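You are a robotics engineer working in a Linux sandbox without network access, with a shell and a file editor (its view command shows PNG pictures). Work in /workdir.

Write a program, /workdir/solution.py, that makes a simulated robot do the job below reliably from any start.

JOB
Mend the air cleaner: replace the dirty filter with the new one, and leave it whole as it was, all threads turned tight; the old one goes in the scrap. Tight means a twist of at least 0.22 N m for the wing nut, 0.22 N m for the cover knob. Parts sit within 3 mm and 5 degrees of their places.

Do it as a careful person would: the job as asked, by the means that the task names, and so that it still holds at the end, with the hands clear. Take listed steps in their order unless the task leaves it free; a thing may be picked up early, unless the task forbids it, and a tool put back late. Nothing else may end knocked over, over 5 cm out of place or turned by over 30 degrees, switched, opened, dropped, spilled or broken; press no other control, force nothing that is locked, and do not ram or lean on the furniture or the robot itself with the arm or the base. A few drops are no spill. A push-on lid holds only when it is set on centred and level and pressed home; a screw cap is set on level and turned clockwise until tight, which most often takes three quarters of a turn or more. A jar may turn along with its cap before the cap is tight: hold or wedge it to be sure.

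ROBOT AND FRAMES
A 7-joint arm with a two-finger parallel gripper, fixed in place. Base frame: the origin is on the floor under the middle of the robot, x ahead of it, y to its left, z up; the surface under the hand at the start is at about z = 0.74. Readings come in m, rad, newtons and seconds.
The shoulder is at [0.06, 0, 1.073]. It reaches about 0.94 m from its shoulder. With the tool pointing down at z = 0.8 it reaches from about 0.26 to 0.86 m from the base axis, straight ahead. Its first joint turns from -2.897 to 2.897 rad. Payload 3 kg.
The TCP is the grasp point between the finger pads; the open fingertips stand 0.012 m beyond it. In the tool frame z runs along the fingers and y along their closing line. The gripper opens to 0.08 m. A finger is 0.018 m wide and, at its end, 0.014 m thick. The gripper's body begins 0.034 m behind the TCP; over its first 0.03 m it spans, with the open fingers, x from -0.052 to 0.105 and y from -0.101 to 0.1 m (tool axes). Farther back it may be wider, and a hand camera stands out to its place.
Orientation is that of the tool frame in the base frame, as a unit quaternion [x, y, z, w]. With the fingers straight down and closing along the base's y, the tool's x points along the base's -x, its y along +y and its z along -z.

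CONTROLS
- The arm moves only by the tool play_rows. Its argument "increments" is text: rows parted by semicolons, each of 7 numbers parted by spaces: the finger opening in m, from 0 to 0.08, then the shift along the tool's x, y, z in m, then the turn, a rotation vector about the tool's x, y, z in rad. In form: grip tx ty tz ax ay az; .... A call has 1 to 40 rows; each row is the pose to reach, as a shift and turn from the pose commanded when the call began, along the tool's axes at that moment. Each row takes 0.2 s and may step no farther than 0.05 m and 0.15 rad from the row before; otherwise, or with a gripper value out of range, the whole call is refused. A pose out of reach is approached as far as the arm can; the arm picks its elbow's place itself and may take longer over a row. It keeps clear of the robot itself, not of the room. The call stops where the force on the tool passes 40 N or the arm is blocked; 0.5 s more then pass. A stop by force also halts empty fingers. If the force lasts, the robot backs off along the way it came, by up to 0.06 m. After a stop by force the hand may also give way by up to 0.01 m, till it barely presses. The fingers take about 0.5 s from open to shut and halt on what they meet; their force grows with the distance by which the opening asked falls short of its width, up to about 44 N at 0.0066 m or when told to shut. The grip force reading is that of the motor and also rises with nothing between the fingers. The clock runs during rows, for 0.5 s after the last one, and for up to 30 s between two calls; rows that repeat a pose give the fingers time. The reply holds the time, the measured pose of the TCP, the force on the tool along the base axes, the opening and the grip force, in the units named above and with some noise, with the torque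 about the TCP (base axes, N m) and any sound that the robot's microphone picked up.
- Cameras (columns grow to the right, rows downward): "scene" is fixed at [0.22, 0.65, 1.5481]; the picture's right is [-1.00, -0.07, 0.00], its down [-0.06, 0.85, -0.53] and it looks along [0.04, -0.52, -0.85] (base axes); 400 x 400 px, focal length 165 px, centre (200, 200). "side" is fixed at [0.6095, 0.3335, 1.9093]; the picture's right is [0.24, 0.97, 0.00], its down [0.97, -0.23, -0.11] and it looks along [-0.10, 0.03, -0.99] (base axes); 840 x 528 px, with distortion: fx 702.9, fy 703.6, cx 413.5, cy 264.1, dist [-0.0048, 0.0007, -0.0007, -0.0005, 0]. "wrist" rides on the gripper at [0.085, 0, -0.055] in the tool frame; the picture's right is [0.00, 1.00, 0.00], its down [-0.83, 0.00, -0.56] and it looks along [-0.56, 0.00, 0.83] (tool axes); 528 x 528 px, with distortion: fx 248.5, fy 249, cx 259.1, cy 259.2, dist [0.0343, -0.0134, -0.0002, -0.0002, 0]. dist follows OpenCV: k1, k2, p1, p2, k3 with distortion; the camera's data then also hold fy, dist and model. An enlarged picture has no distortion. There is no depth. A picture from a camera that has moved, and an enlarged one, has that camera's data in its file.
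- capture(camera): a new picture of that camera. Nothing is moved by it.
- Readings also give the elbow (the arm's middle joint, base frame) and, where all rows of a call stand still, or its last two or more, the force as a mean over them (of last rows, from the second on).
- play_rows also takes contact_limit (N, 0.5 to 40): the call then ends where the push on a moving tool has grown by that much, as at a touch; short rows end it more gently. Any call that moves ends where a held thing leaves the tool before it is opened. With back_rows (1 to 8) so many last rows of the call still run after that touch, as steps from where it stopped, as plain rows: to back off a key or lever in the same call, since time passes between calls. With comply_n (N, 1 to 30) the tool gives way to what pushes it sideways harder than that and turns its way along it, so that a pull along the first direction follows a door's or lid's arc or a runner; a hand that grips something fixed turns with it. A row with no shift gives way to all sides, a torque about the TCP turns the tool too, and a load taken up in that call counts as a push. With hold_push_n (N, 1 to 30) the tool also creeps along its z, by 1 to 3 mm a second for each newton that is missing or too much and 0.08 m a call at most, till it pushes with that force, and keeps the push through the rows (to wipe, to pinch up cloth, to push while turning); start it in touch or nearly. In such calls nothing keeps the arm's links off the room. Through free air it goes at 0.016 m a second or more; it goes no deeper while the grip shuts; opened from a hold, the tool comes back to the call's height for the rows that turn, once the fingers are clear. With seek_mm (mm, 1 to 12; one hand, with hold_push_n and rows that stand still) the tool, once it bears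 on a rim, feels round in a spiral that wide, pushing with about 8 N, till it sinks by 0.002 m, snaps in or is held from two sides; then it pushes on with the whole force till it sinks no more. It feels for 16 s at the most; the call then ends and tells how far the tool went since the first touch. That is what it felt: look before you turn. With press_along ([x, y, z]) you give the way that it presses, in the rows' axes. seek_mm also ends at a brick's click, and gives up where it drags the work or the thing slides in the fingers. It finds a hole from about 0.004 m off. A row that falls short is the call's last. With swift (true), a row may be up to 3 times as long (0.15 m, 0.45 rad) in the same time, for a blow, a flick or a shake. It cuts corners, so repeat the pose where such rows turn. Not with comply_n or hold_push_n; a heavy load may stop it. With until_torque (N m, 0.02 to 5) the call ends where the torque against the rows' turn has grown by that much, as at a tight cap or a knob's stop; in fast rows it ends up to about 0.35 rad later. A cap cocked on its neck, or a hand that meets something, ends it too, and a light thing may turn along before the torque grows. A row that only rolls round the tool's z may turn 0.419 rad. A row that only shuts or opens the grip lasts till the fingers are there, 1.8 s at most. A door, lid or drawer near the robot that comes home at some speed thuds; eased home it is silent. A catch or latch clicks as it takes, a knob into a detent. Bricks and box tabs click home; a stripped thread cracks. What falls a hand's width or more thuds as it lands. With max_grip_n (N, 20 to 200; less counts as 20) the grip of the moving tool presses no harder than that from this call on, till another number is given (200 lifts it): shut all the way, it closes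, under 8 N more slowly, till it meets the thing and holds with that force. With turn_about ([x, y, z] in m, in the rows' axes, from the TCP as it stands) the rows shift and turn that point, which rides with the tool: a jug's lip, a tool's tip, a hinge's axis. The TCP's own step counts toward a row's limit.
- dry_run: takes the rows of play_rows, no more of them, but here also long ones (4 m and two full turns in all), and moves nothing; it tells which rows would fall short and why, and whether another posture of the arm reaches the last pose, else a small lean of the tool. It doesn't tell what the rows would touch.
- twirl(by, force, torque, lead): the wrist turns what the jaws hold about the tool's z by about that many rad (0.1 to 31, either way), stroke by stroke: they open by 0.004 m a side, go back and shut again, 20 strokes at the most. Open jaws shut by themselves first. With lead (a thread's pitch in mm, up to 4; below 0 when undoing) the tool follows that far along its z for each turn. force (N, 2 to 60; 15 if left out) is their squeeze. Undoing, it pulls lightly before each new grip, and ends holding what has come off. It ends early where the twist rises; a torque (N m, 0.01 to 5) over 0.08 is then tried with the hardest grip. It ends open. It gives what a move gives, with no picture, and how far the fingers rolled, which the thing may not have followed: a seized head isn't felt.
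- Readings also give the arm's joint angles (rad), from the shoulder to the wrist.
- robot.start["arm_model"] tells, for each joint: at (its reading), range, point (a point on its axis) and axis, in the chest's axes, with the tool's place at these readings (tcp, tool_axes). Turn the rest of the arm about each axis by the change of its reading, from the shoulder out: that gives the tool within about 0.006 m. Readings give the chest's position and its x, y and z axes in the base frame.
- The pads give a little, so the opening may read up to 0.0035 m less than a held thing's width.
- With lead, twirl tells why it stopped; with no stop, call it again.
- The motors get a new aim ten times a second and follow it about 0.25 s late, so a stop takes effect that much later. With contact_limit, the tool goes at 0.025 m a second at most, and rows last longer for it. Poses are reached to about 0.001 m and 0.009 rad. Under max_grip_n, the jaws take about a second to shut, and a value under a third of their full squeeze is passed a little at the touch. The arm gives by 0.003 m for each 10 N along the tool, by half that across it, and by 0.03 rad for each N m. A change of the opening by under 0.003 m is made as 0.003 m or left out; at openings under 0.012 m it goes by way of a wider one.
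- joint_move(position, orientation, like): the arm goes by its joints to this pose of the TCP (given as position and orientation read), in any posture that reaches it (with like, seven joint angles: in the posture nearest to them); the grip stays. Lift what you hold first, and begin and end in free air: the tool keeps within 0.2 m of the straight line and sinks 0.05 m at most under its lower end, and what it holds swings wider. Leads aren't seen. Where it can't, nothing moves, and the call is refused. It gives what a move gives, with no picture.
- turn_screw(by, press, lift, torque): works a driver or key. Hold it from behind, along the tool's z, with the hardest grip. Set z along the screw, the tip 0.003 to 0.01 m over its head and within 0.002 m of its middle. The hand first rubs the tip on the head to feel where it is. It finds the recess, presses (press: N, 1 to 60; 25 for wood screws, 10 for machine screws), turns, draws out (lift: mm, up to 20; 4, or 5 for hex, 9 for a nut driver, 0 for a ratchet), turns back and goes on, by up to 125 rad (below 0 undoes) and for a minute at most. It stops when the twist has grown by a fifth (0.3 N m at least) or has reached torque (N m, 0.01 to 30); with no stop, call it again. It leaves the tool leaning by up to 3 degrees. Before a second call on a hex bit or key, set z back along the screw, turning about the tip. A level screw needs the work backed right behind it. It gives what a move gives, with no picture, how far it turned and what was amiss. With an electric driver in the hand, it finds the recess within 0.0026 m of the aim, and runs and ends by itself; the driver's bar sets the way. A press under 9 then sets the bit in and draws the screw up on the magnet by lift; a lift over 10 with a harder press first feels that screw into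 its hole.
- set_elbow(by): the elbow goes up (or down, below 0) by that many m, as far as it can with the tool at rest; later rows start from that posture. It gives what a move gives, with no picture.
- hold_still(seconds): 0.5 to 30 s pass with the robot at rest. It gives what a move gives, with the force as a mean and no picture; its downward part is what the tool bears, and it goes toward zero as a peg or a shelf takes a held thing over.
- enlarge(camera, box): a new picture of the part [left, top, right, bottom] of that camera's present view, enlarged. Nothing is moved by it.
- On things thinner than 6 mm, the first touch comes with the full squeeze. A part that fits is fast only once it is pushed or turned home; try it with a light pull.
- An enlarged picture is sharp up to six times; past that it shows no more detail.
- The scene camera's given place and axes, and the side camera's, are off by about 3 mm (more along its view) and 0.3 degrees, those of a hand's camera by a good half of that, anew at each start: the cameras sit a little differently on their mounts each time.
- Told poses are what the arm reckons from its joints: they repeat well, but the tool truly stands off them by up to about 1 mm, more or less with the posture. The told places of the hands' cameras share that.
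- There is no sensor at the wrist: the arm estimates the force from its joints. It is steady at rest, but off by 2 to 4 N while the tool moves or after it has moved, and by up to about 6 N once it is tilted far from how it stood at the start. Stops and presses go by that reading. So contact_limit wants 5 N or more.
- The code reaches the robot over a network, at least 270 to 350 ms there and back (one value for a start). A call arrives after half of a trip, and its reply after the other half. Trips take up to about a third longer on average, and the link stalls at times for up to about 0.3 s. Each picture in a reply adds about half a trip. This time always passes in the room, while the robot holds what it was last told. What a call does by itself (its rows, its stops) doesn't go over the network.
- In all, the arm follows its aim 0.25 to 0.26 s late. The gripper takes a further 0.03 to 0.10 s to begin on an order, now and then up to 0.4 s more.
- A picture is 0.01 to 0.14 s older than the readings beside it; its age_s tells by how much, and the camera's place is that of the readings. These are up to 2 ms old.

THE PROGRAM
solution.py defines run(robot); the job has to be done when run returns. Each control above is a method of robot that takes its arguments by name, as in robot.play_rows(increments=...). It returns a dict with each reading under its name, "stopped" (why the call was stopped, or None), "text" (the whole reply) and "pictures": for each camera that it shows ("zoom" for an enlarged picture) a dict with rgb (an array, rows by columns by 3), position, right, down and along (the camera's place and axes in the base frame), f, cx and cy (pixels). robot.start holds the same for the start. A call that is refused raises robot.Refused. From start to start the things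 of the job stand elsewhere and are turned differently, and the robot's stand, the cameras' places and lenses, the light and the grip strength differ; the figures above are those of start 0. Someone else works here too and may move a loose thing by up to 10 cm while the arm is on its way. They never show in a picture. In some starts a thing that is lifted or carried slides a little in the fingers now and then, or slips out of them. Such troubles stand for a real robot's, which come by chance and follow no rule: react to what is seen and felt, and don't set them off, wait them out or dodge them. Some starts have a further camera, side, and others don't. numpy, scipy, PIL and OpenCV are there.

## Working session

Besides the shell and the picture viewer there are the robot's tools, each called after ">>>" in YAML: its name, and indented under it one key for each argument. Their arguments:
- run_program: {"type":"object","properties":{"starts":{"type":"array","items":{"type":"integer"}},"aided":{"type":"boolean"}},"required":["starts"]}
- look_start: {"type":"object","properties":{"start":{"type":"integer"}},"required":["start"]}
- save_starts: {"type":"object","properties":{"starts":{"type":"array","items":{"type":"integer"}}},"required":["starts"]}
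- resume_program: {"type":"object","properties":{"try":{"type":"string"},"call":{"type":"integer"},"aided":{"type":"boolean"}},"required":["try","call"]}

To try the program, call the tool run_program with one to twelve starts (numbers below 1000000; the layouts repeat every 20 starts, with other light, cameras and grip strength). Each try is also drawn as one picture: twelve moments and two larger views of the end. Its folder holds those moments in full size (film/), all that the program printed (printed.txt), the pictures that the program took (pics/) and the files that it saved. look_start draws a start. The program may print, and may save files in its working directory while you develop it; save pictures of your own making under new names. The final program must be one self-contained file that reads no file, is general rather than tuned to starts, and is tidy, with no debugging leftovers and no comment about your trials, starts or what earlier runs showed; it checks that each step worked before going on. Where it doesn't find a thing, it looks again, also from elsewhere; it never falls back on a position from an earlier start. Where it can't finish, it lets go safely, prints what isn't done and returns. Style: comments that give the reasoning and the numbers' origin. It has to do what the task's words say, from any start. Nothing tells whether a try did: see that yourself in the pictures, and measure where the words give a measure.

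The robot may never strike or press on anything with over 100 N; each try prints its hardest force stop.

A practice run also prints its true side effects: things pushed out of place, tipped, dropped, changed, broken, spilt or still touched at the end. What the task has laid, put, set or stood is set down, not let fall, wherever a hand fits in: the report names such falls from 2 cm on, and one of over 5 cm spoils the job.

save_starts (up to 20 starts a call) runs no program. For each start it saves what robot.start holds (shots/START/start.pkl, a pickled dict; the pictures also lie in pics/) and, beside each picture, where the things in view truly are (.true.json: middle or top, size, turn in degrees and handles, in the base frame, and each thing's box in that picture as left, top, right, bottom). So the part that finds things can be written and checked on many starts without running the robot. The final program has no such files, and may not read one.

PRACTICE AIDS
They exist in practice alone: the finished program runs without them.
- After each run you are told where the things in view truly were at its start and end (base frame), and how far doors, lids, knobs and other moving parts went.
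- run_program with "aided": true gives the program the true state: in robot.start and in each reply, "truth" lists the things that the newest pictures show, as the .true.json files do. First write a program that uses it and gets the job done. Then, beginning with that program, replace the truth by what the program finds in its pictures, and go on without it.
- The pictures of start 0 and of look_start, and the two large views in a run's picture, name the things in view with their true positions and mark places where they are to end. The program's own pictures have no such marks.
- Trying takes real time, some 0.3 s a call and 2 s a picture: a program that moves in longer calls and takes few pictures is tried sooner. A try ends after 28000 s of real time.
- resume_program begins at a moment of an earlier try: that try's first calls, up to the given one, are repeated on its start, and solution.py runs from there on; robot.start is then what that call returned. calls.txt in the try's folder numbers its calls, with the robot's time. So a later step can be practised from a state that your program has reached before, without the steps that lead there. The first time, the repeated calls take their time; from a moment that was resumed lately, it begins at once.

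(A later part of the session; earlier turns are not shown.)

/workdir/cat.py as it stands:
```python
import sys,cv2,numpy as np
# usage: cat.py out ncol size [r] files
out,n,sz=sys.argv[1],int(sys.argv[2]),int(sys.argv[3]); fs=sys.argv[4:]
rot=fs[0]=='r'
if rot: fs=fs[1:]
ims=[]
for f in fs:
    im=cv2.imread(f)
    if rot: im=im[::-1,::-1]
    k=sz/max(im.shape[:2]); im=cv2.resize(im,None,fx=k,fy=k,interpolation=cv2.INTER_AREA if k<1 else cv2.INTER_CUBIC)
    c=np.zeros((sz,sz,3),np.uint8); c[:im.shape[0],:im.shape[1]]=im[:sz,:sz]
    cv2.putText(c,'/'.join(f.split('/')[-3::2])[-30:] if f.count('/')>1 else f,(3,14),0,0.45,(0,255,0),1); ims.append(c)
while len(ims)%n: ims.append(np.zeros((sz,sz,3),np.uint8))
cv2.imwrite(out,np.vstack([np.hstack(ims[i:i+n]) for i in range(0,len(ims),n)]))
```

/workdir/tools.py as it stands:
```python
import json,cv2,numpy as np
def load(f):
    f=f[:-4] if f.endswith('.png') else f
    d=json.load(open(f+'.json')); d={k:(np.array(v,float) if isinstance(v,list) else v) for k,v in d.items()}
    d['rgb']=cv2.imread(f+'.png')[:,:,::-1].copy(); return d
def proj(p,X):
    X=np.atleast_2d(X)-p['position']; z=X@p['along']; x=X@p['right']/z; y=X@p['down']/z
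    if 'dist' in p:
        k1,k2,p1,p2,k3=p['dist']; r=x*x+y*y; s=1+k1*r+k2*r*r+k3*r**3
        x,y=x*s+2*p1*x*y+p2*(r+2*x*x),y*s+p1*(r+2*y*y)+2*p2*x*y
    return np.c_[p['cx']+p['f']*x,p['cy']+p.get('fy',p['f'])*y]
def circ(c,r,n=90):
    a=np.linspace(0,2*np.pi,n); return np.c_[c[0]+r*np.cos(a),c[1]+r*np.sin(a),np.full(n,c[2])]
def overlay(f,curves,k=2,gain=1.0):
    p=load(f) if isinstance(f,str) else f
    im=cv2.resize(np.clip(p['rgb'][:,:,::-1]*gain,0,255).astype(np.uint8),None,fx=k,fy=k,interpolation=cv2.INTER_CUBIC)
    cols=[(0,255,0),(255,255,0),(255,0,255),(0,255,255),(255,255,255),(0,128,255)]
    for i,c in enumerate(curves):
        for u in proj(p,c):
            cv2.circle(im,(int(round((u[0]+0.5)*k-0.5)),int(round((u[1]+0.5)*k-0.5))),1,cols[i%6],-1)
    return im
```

>>> run_program:
  starts: [0]
  aided: true

```text
start 0: the program ran to its end; ended at 99 s after 61 calls; force stops 0; side effects: none; picture: runs/019_start0/film.png
truly, at the start (base frame, m): filter middle [0.489, 0.136, 0.756], turned -50.0 degrees; filter cover middle [0.575, 0.2, 0.817], turned -90.0 degrees; cover knob middle [0.575, 0.2, 0.862], turned -90.0 degrees; scrap top [0.575, -0.025, 0.744], turned -90.0 degrees
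truly, at the end (base frame, m): filter middle [0.489, 0.136, 0.756], turned -50.0 degrees; filter cover middle [0.575, 0.2, 0.817], turned -90.0 degrees; cover knob middle [0.575, 0.2, 0.862], turned -90.0 degrees; scrap top [0.575, -0.025, 0.744], turned -90.0 degrees; scrap tray middle [0.575, -0.025, 0.755], turned -90.0 degrees; air cleaner leaflet middle [0.843, 0.517, 0.873], turned -107.0 degrees
0.5 -0.7] [-0.2 -0.4 -0.4]
   corr [-0.8  0.8  0.6] [-0.4  0.1  0.3]
   corr [ 0.4 -0.4 -0.8] [ 0.4 -0.7 -0.3]
   corr [ 0.3 -0.4  0.5] [-0.  -0.3  0.5]
go [ 0.1 -0.2  0. ] [ 0.11 -0.23  0.  ]
 still [ 0.  -0.1  0.1] [ 0.11 -0.11 -0.23]
 still [ 0.  -0.1  0.1] [ 0.11 -0.11 -0.23]
 hold [ 0.  -0.1  0.1] [ 0.11 -0.11 -0.23]
 down [-0.2  0.  -0.3] [ 0.11 -0.11 -0.23]
 still [-0.2  0.  -0.1] [ 0.11 -0.11 -0.23]
 down slow [-0.3  0.1 -0.1] [ 0.11 -0.11 -0.23]
 still [-0.2  0.   0.1] [ 0.11 -0.11 -0.23]
   corr [-0.2  0.   0.1] [ 0.2  0.  -0.1]
   corr [-0.2  0.   0.1] [ 0.4  0.  -0.2]
   corr [ 0.8 -0.2 -0.2] [ 0.6  0.  -0.3]
   corr [-0.1 -0.1  0. ] [-0.2  0.2 -0.1]
go [ 0.   0.  -0.3] [ 0.1   0.06 -0.25]
 still [-0.1  0.1 -0.4] [0.1  0.06 0.  ]
 still [-0.1  0.1 -0.4] [0.1  0.06 0.  ]
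 hold [-0.1  0.1 -0.4] [0.1  0.06 0.  ]
 down [0.2 0.3 0. ] [0.1  0.06 0.1 ]
 still [0.2 0.3 0.3] [0.1  0.06 0.  ]
 down slow [ 0.4  0.3 -0.2] [0.1  0.06 0.  ]
 still [0.4 0.3 0. ] [0.1  0.06 0.  ]
   corr [-0.8  0.5  0. ] [-0.4 -0.3  0. ]
   corr [ 0.7 -0.8  0. ] [ 0.4 -0.8  0. ]
   corr [-0.6  0.4  0.1] [-0.3  0.   0. ]
   corr [ 0.9 -0.7 -0.1] [ 0.3 -0.4 -0.1]
go [-0.2  0.2 -0.2] [ 0.16  0.04 -0.26]
 still [-0.1  0.4  0. ] [ 0.21  0.14 -0.  ]
 still [-0.1  0.4  0. ] [ 0.21  0.14 -0.  ]
 hold [-0.1  0.4  0. ] [ 0.21  0.14 -0.  ]
 down [-0.4  0.2 -0.4] [ 0.21  0.14 -0.  ]
 still [-0.3  0.1 -0.4] [ 0.21  0.14 -0.  ]
 down slow [-0.3  0.2 -0.2] [ 0.21  0.14 -0.  ]
 still [-0.3  0.2  0. ] [ 0.21  0.14 -0.  ]
   corr [-0.3  0.2  0. ] [ 0.3 -0.2  0. ]
   corr [-0.3  0.2  0. ] [ 0.6 -0.4  0. ]
   corr [ 0.7 -0.6  0. ] [ 0.9 -0.6  0. ]
   corr [0.4 0.3 0. ] [0.2 0.  0. ]
roll+ [-0.2 -0.1 -0.2] [-0.   -0.11  0.46]
 still [-0.3  0.6  0.1] [-0.   -0.11 -0.11]
[-0.176, 0.305, 0.546, 2.206, -0.251, 0.686, -2.595]
roll- [-0.3  0.3  0. ] [-0.06 -0.1  -0.57]
 still [-0.3  0.4  0.1] [-0.06 -0.1  -0.1 ]
[0.394, 0.26, -0.024, 2.211, 0.007, 0.667, 1.415]
roll+ [-0.6  1.  -0.3] [-0.   -0.    0.34]
 still [-0.5  0.5 -0.1] [-0.   -0.   -0.23]
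[-0.175, 0.307, 0.546, 2.206, -0.25, 0.688, -2.594]
roll- [-0.3  0.3  0.1] [ 0.06  0.1  -0.57]
 still [-0.4  0.4  0.1] [ 0.06  0.1  -0.  ]
[0.394, 0.262, -0.023, 2.211, 0.012, 0.67, 1.408]
roll+ [-0.4  0.4 -0.2] [-0.23 -0.11  0.46]
 still [-0.3  0.5  0. ] [-0.23 -0.11 -0.  ]
[-0.173, 0.305, 0.545, 2.206, -0.253, 0.688, -2.592]
roll- [-0.4 -0.4 -0.1] [ 0.14 -0.21 -0.67]
 still [-0.5 -0.2  0. ] [ 0.14 -0.21 -0.1 ]
[0.394, 0.26, -0.024, 2.215, 0.01, 0.663, 1.414]
```

```bash
cd /workdir && python3 cat.py v.png 3 528 runs/004_start0/pics/060_zoom.png runs/007_start0/pics/175_zoom.png runs/007_start0/pics/183_zoom.png runs/009_start0/pics/238_zoom.png runs/009_start0/pics/241_zoom.png runs/004_start0/pics/064_zoom.png; for r in runs/*/; do echo $r $(ls $r/pics | grep -c zoom.png) $(ls $r/pics | grep -c wrist.png); done
```

```text
runs/002_start0/ 4 5
runs/003_start0/ 0 9
runs/004_start0/ 4 11
runs/005_start0/ 0 0
runs/006_start0/ 1 21
runs/007_start0/ 2 6
runs/008_start0/ 3 3
runs/009_start0/ 2 12
runs/010_start0/ 0 8
runs/011_start0/ 0 39
runs/012_start0/ 0 0
runs/013_start0/ 1 19
runs/014_start0/ 0 33
runs/015_start0/ 0 26
runs/016_start0/ 0 27
runs/017_start0/ 0 18
runs/018_start0/ 0 7
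runs/019_start0/ 0 1ls: cannot access 'runs/005_start0//pics': No such file or directory
ls: cannot access 'runs/005_start0//pics': No such file or directory
ls: cannot access 'runs/012_start0//pics': No such file or directory
ls: cannot access 'runs/012_start0//pics': No such file or directory
```

View /workdir/v.png

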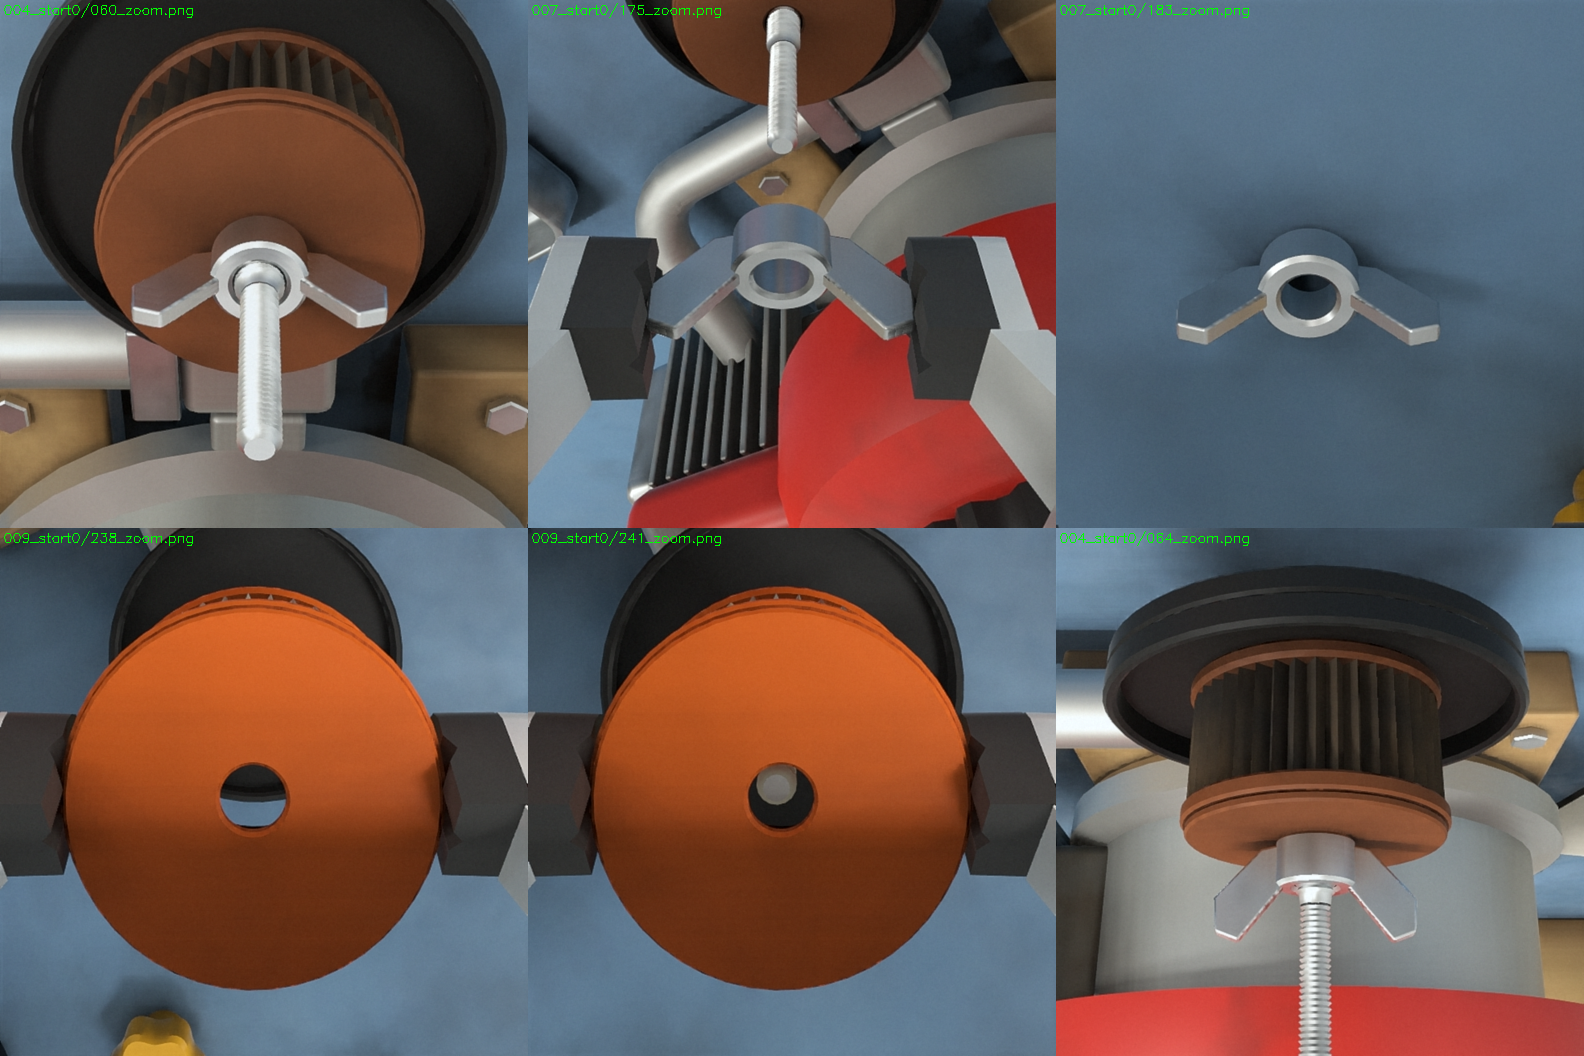

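```bash
cd /workdir && cat shots/3/pics/000_side.true.json | head -c 1500; echo; python3 - <<'EOF'
import json,glob,numpy as np,pickle
for s in range(20):
    T={}
    for f in glob.glob(f'shots/{s}/pics/*.true.json'):
        d=json.load(open(f)); d=d if isinstance(d,list) else d.get('things',d)
        for t in d: T[t['name']]=t
    st=pickle.load(open(f'shots/{s}/start.pkl','rb'))
    k=T.get('cover knob') or T.get('filter cover'); c=np.array(k['centre'][:2]); h=np.radians(k['yaw']+90)
    Rm=np.array([[np.cos(h),np.sin(h)],[-np.sin(h),np.cos(h)]])
    def L(n):
        if n not in T: return None
        return np.round(Rm@(np.array(T[n].get('centre',T[n].get('top'))[:2])-c),3).tolist(), round(T[n]['yaw']-np.degrees(h))
    print(s,c,round(np.degrees(h)),'base',np.round(Rm@-c,2),'new',L('filter'),'leaf',L('air cleaner leaflet'),'tray',L('scrap tray'),list(st['pictures']), [n for n in T if n not in ('filter','air cleaner leaflet','scrap tray','scrap','cover knob','filter cover')])
EOF
```

```text
{"time_s": 0.0, "things": [{"name": "filter", "centre": [0.121, 0.639, 0.756], "size": [0.056, 0.056, 0.032], "yaw": 172.0, "tilt": 0, "foot_top_z": [0.74, 0.772], "box": [422, 326, 451, 357]}, {"name": "filter cover", "centre": [0.371, 0.583, 0.817], "size": [0.086, 0.084, 0.066], "yaw": -45.0, "tilt": 0, "foot_top_z": [0.784, 0.85], "box": [461, 190, 507, 238]}, {"name": "cover knob", "centre": [0.371, 0.583, 0.862], "size": [0.036, 0.036, 0.025], "yaw": -45.0, "tilt": 0, "foot_top_z": [0.85, 0.875], "box": [478, 193, 498, 212]}, {"name": "scrap", "top": [0.53, 0.424, 0.744], "size": [0.138, 0.108], "yaw": -45.0}]}
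0 [0.575 0.2  ] 0 base [-0.57 -0.2 ] new ([-0.086, -0.064], -50) leaf None tray None ['scene', 'wrist', 'side'] []
1 [0.513 0.583] 45 base [-0.77 -0.05] new ([-0.135, 0.165], -175) leaf None tray None ['scene', 'wrist', 'side'] []
2 [0.575 0.1  ] 0 base [-0.57 -0.1 ] new ([0.008, 0.154], -9) leaf None tray ([0.0, -0.225], -90) ['scene', 'wrist', 'side'] []
3 [0.371 0.583] 45 base [-0.67 -0.15] new ([-0.137, 0.216], 127) leaf None tray None ['scene', 'wrist', 'side'] []
4 [0.371 0.513] 45 base [-0.63 -0.1 ] new ([-0.126, 0.147], 104) leaf None tray ([0.0, -0.225], -90) ['scene', 'wrist', 'side'] []
5 [0.407 0.548] 45 base [-0.68 -0.1 ] new ([-0.149, 0.134], -108) leaf None tray None ['scene', 'wrist', 'side'] []
6 [0.407 0.619] 45 base [-0.73 -0.15] new ([-0.007, 0.17], 9) leaf None tray ([0.0, -0.225], -90) ['scene', 'wrist', 'side'] []
7 [0.407 0.477] 45 base [-0.63 -0.05] new ([0.037, 0.15], -126) leaf None tray ([0.0, -0.225], -90) ['scene', 'wrist', 'side'] []
8 [0.371 0.583] 45 base [-0.67 -0.15] new ([-0.128, 0.25], 34) leaf None tray None ['scene', 'wrist', 'side'] []
9 [0.442 0.513] 45 base [-0.68 -0.05] new ([-0.147, 0.086], 61) leaf None tray None ['scene', 'wrist', 'side'] []
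10 [0.371 0.513] 45 base [-0.63 -0.1 ] new ([-0.091, -0.064], -223) leaf None tray None ['scene', 'wrist', 'side'] []
11 [0.442 0.654] 45 base [-0.77 -0.15] new ([-0.087, 0.026], -95) leaf None tray None ['scene', 'wrist', 'side'] []
12 [0.575 0.15 ] 0 base [-0.57 -0.15] new ([-0.123, 0.07], 80) leaf None tray ([0.0, -0.225], -90) ['scene', 'wrist', 'side'] []
13 [0.442 0.583] 45 base [-0.72 -0.1 ] new ([-0.181, -0.052], 39) leaf None tray None ['scene', 'wrist', 'side'] []
14 [0.477 0.619] 45 base [-0.77 -0.1 ] new ([-0.052, -0.1], -87) leaf None tray None ['scene', 'wrist', 'side'] []
15 [0.371 0.654] 45 base [-0.72 -0.2 ] new ([0.016, 0.136], 62) leaf None tray None ['scene', 'wrist', 'side'] []
16 [0.477 0.619] 45 base [-0.77 -0.1 ] new ([-0.098, 0.211], 122) leaf None tray None ['scene', 'wrist', 'side'] []
17 [0.442 0.513] 45 base [-0.68 -0.05] new ([0.001, 0.221], -127) leaf None tray None ['scene', 'wrist', 'side'] []
18 [0.336 0.548] 45 base [-0.63 -0.15] new ([-0.011, 0.12], -105) leaf None tray None ['scene', 'wrist', 'side'] []
19 [0.336 0.548] 45 base [-0.63 -0.15] new ([-0.178, -0.0], -67) leaf None tray ([-0.0, -0.225], -90) ['scene', 'wrist', 'side'] []
```

```bash
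cd /workdir && cat > topview.py <<'EOF'
import sys,json,glob,pickle,numpy as np,cv2
from tools import *
def local(s):
    T={}
    for f in glob.glob(f'shots/{s}/pics/*.true.json'):
        for t in json.load(open(f))['things']: T[t['name']]=t
    k=T.get('cover knob') or T.get('filter cover'); return np.array(k['centre'][:2]), np.radians(k['yaw']+90), T
if __name__=='__main__':
    ims=[]
    for s in range(20):
        c,h,T=local(s); p=load(f'shots/{s}/pics/000_side.png')
        u,v=np.meshgrid(np.linspace(.45,-.5,304),np.linspace(.55,-.45,320),indexing='ij')
        X=np.c_[c[0]+u.ravel()*np.cos(h)-v.ravel()*np.sin(h),c[1]+u.ravel()*np.sin(h)+v.ravel()*np.cos(h),np.full(u.size,.74)]
        uv=proj(p,X).astype(np.float32).reshape(304,320,2)
        im=cv2.remap(p['rgb'][:,:,::-1].copy(),uv[...,0],uv[...,1],cv2.INTER_LINEAR)
        for g in np.arange(-.4,.5,.1):
            for k in np.arange(-.4,.55,.1): cv2.circle(im,(int((.55-k)/1.0*319),int((.45-g)/.95*303)),1,(0,255,0) if abs(g)+abs(k)>.01 else (0,0,255),-1)
        cv2.putText(im,str(s),(5,20),0,.6,(0,255,255),2); ims.append(im)
    cv2.imwrite('v.png',np.vstack([np.hstack(ims[i:i+5]) for i in range(0,20,5)]))
EOF
python3 topview.py
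```

```text
(no output)
```

View /workdir/v.png

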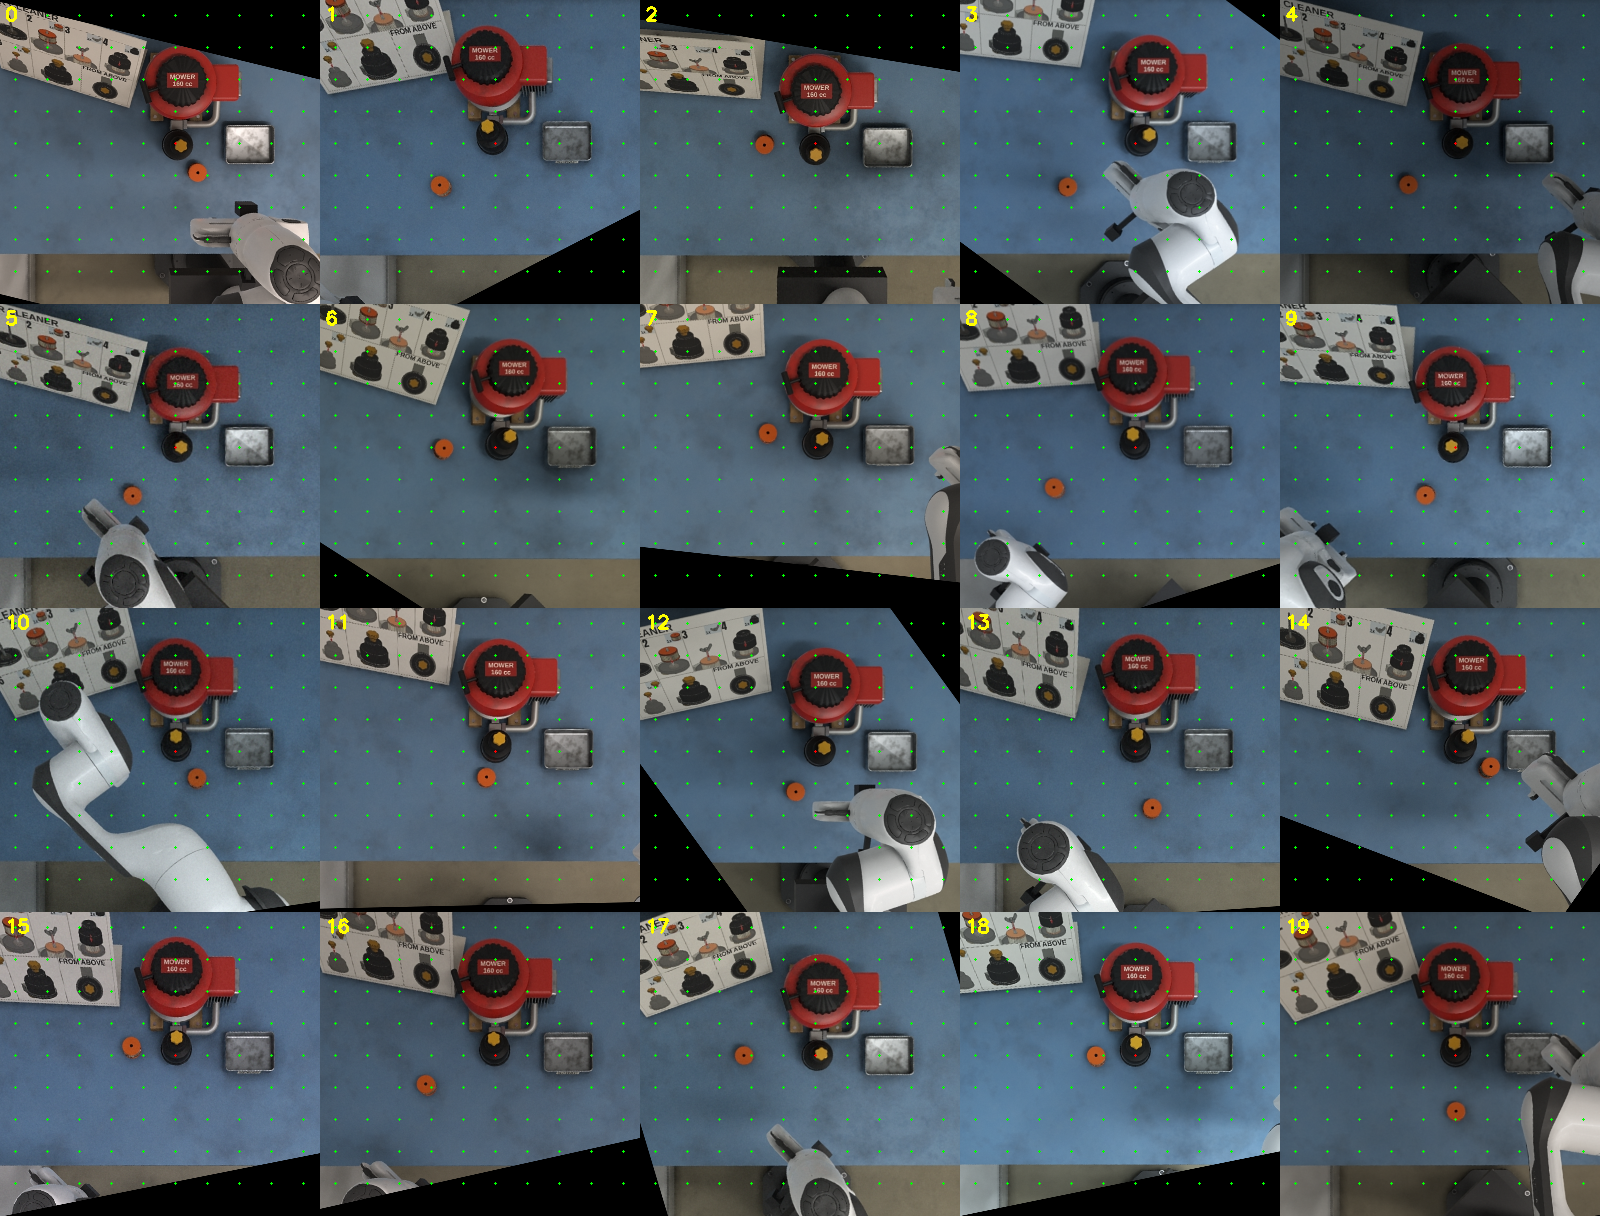

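```bash
cd /workdir && ls runs/002_start0/pics runs/004_start0/pics runs/008_start0/pics runs/013_start0/pics | grep zoom.png; python3 cat.py v.png 3 528 runs/002_start0/pics/*zoom.png runs/004_start0/pics/030_zoom.png runs/004_start0/pics/043_zoom.png
```

```text
001_zoom.png
006_zoom.png
011_zoom.png
017_zoom.png
030_zoom.png
043_zoom.png
060_zoom.png
064_zoom.png
198_zoom.png
205_zoom.png
211_zoom.png
304_zoom.png
```

View /workdir/v.png

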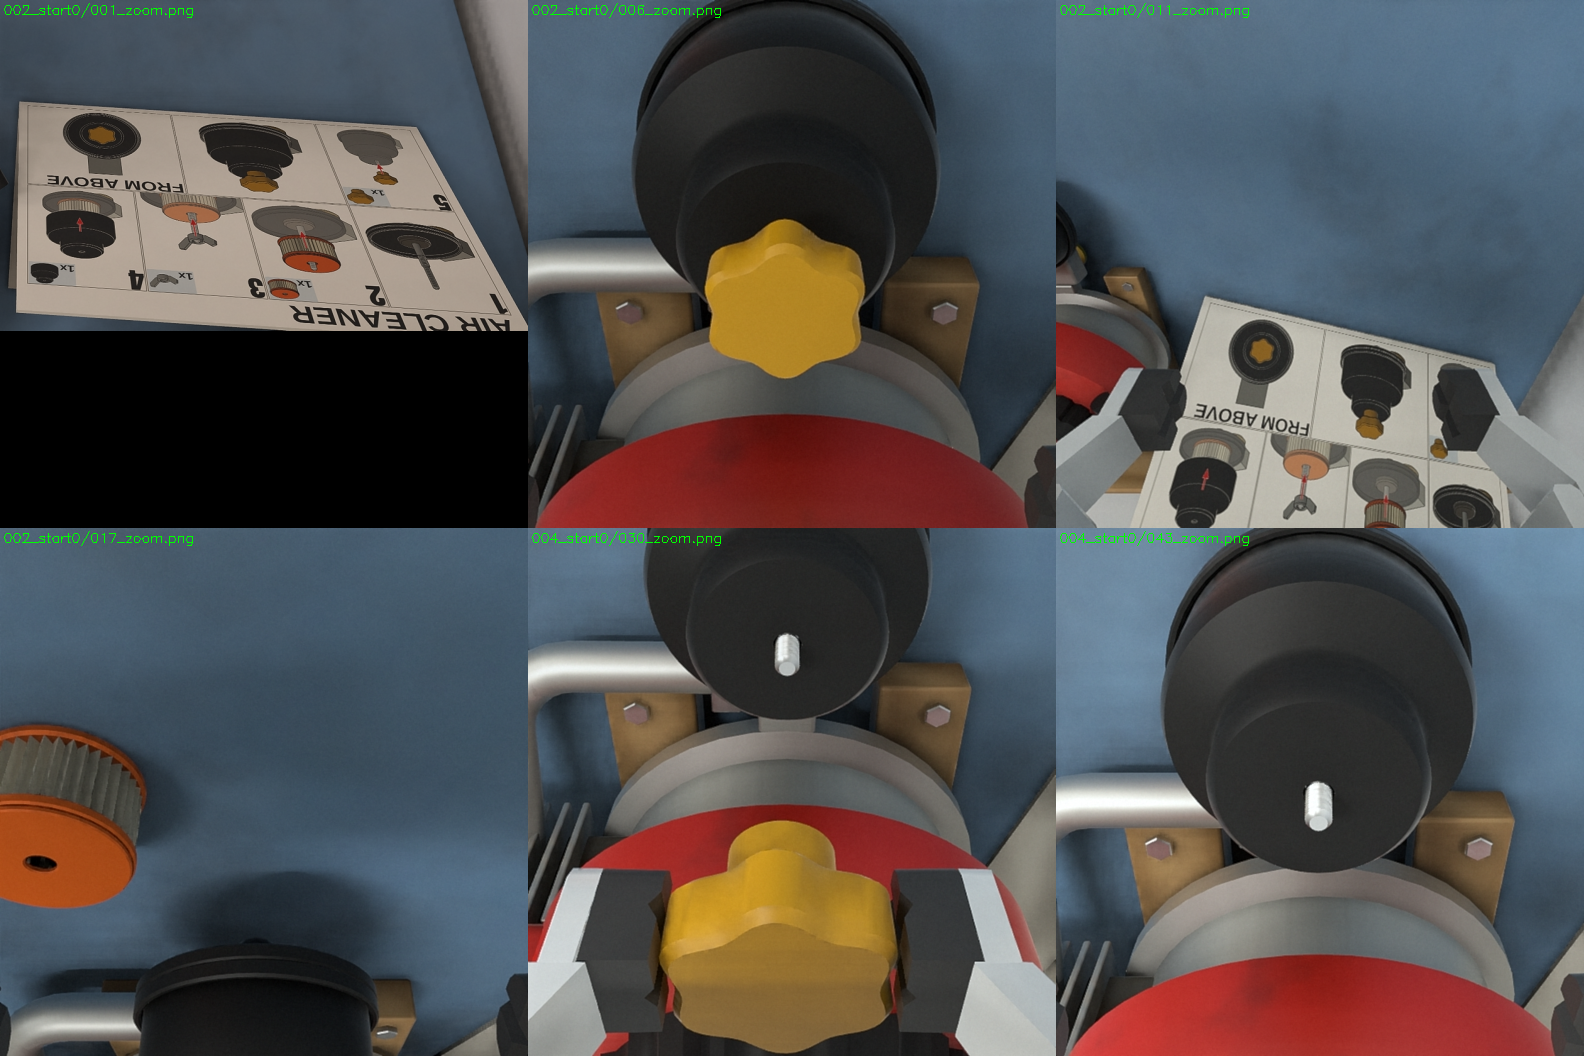

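```bash
cd /workdir && python3 - <<'EOF'
import pickle,numpy as np
for s in (0,1,7,13):
    st=pickle.load(open(f'shots/{s}/start.pkl','rb'))
    print(s,{k:v for k,v in st.items() if k not in('pictures','text','arm_model')})
print(st['arm_model'])
print({k:(v if k!='rgb' else v.shape) for k,v in st['pictures']['wrist'].items()})
EOF
grep -h -i "dry\|row " runs/009_start0/printed.txt | head -5 | cut -c1-400
```

```text
0 {'stopped': None, 'time_s': 0.0, 'position': [0.428, 0.1241, 1.1554], 'orientation': [-0.001, 1.0, 0.0, 0.0], 'force': [0.0, 0.0, 0.0], 'ft_torque': [0.0, 0.0, 0.0], 'opening': 0.08, 'grip_force': 0.1, 'joint angles': [0.276, -0.541, 0.04, 2.384, 0.023, 1.299, 0.304], 'elbow': [-0.0289, -0.0221, 1.3859], 'chest position': [0.0, 0.0001, 1.0729], 'chest axes': [[1.0, 0.0, 0.0], [0.0, 1.0, 0.0], [0.0, 0.0, 1.0]]}
1 {'stopped': None, 'time_s': 0.0, 'position': [0.0056, 0.3766, 1.1416], 'orientation': [0.0, 1.0, 0.0, 0.0], 'force': [0.0, 0.0, 0.0], 'ft_torque': [0.0, 0.0, 0.0], 'opening': 0.08, 'grip_force': 0.0, 'joint angles': [1.107, -0.649, 0.496, 2.424, 0.302, 1.318, 1.436], 'elbow': [-0.035, -0.102, 1.3689], 'chest position': [0.0001, -0.0, 1.0729], 'chest axes': [[1.0, 0.0, 0.0], [0.0, 1.0, 0.0], [0.0, 0.0, 1.0]]}
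7 {'stopped': None, 'time_s': 0.0, 'position': [0.4754, 0.193, 1.1044], 'orientation': [0.0, 1.0, 0.0, 0.0], 'force': [0.0, 0.0, 0.0], 'ft_torque': [0.0, 0.0, 0.0], 'opening': 0.08, 'grip_force': 0.1, 'joint angles': [0.433, -0.295, 0.002, 2.304, 0.0, 1.133, 0.433], 'elbow': [0.048, -0.0051, 1.399], 'chest position': [0.0001, 0.0002, 1.0729], 'chest axes': [[1.0, 0.0, 0.0], [0.0, 1.0, 0.0], [0.0, 0.0, 1.0]]}
13 {'stopped': None, 'time_s': 0.0, 'position': [0.0625, 0.4242, 1.1337], 'orientation': [0.001, 1.0, -0.001, -0.001], 'force': [0.0, 0.0, 0.0], 'ft_torque': [0.0, 0.0, 0.0], 'opening': 0.08, 'grip_force': 0.1, 'joint angles': [1.131, -0.452, 0.377, 2.335, 0.173, 1.236, 1.417], 'elbow': [0.0031, -0.0489, 1.3911], 'chest position': [-0.0, -0.0001, 1.0731], 'chest axes': [[1.0, 0.0, 0.0], [0.0, 1.0, 0.0], [0.0, 0.0, 1.0]]}
{'at': [1.1301, -0.45117, 0.37786, 2.33543, 0.17261, 1.23534, 1.41721], 'range': [[-2.86234, 2.86234], [-1.72788, 1.72788], [-2.86234, 2.86234], [0.10472, 3.03687], [-2.86234, 2.86234], [-0.57596, 3.12414], [-3.64774, 2.07694]], 'point': [[0.06, 0.0, 0.0], [0.06, 0.0, 0.0], [0.0012, -0.1246, 0.2844], [0.0031, -0.0492, 0.3178], [0.0492, 0.3376, 0.2677], [0.0492, 0.3376, 0.2677], [0.0627, 0.4244, 0.1605]], 'axis': [[0.0, 0.0, 1.0], [-0.9045, 0.4265, 0.0], [-0.186, -0.3944, 0.8999], [-0.9823, 0.0962, -0.1608], [0.1454, 0.9326, -0.3304], [-0.988, 0.1545, 0.0012], [-0.0014, -0.0011, -1.0]], 'slides': [False, False, False, False, False, False, False], 'tcp': [0.0625, 0.4243, 0.0605], 'tool_axes': [[-1.0, 0.0015, 0.0014], [0.0015, 1.0, -0.0011], [-0.0014, -0.0011, -1.0]]}
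{'position': array([-0.0226,  0.4242,  1.1882]), 'right': array([-5.0e-04,  1.0e+00, -2.5e-03]), 'down': array([0.8271, 0.0017, 0.562 ]), 'along': array([ 0.562 , -0.0018, -0.8271]), 'f': 248.5, 'cx': 259.1, 'cy': 259.2, 'fy': 249.0, 'dist': array([ 0.0343, -0.0134, -0.0002, -0.0002,  0.    ]), 'model': 'radial', 'age_s': 0.106, 'rgb': (528, 528, 3)}
STOP stopped in row 11: the force on the tool changed by as much as was asked; the commanded pose now lies on the row's line, as far along as the tool got
touch t 620.6 p [0.5716, -0.0233, 0.7736] F [-0.5, -0.2, -0.6] T [-0.14, -0.07, -0.09] g 0.0552 21.3 stopped in row 11: the force on the tool changed by as much as was asked; the commanded pose now lies on the row's line, as far along as the tool got 
STOP stopped in row 28: the force on the tool changed by as much as was asked; the commanded pose now lies on the row's line, as far along as the tool got
seat t 650.9 p [0.5724, 0.2007, 0.8137] F [0.5, -1.0, 0.6] T [-0.02, -0.15, -0.07] g 0.055 21.9 stopped in row 28: the force on the tool changed by as much as was asked; the commanded pose now lies on the row's line, as far along as the tool got 
STOP stopped in row 28: the force on the tool changed by as much as was asked; the commanded pose now lies on the row's line, as far along as the tool got
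```

```bash
cd /workdir && ls runs/017_start0/ runs/017_start0/pics | head -20; cat runs/009_start0/pics/238_zoom.json; grep -rh -i "short\|posture" runs/*/printed.txt | head -5 | cut -c1-500; grep -n "enlarge\|dry_run" -r runs/009_start0/*.py 2>/dev/null | head
```

```text
runs/017_start0/:
calls.txt
film
film.png
pics
printed.txt
solution.py

runs/017_start0/pics:
000_scene.json
000_scene.png
000_side.json
000_side.png
000_wrist.json
000_wrist.png
059_wrist.json
059_wrist.png
066_wrist.json
066_wrist.png
077_wrist.json
{"position": [0.6062, 0.1843, 0.9976], "right": [-0.4287, -0.9034, -0.0007], "down": [-0.9034, 0.4287, -0.0151], "along": [0.0139, -0.0059, -0.9999], "f": 659.4, "cx": 261.5, "cy": 1.1, "age_s": 0.034}72:    robot.enlarge(camera='wrist', box=[160, 260, 360, 460])
74:    robot.enlarge(camera='wrist', box=[160, 260, 360, 460])
```

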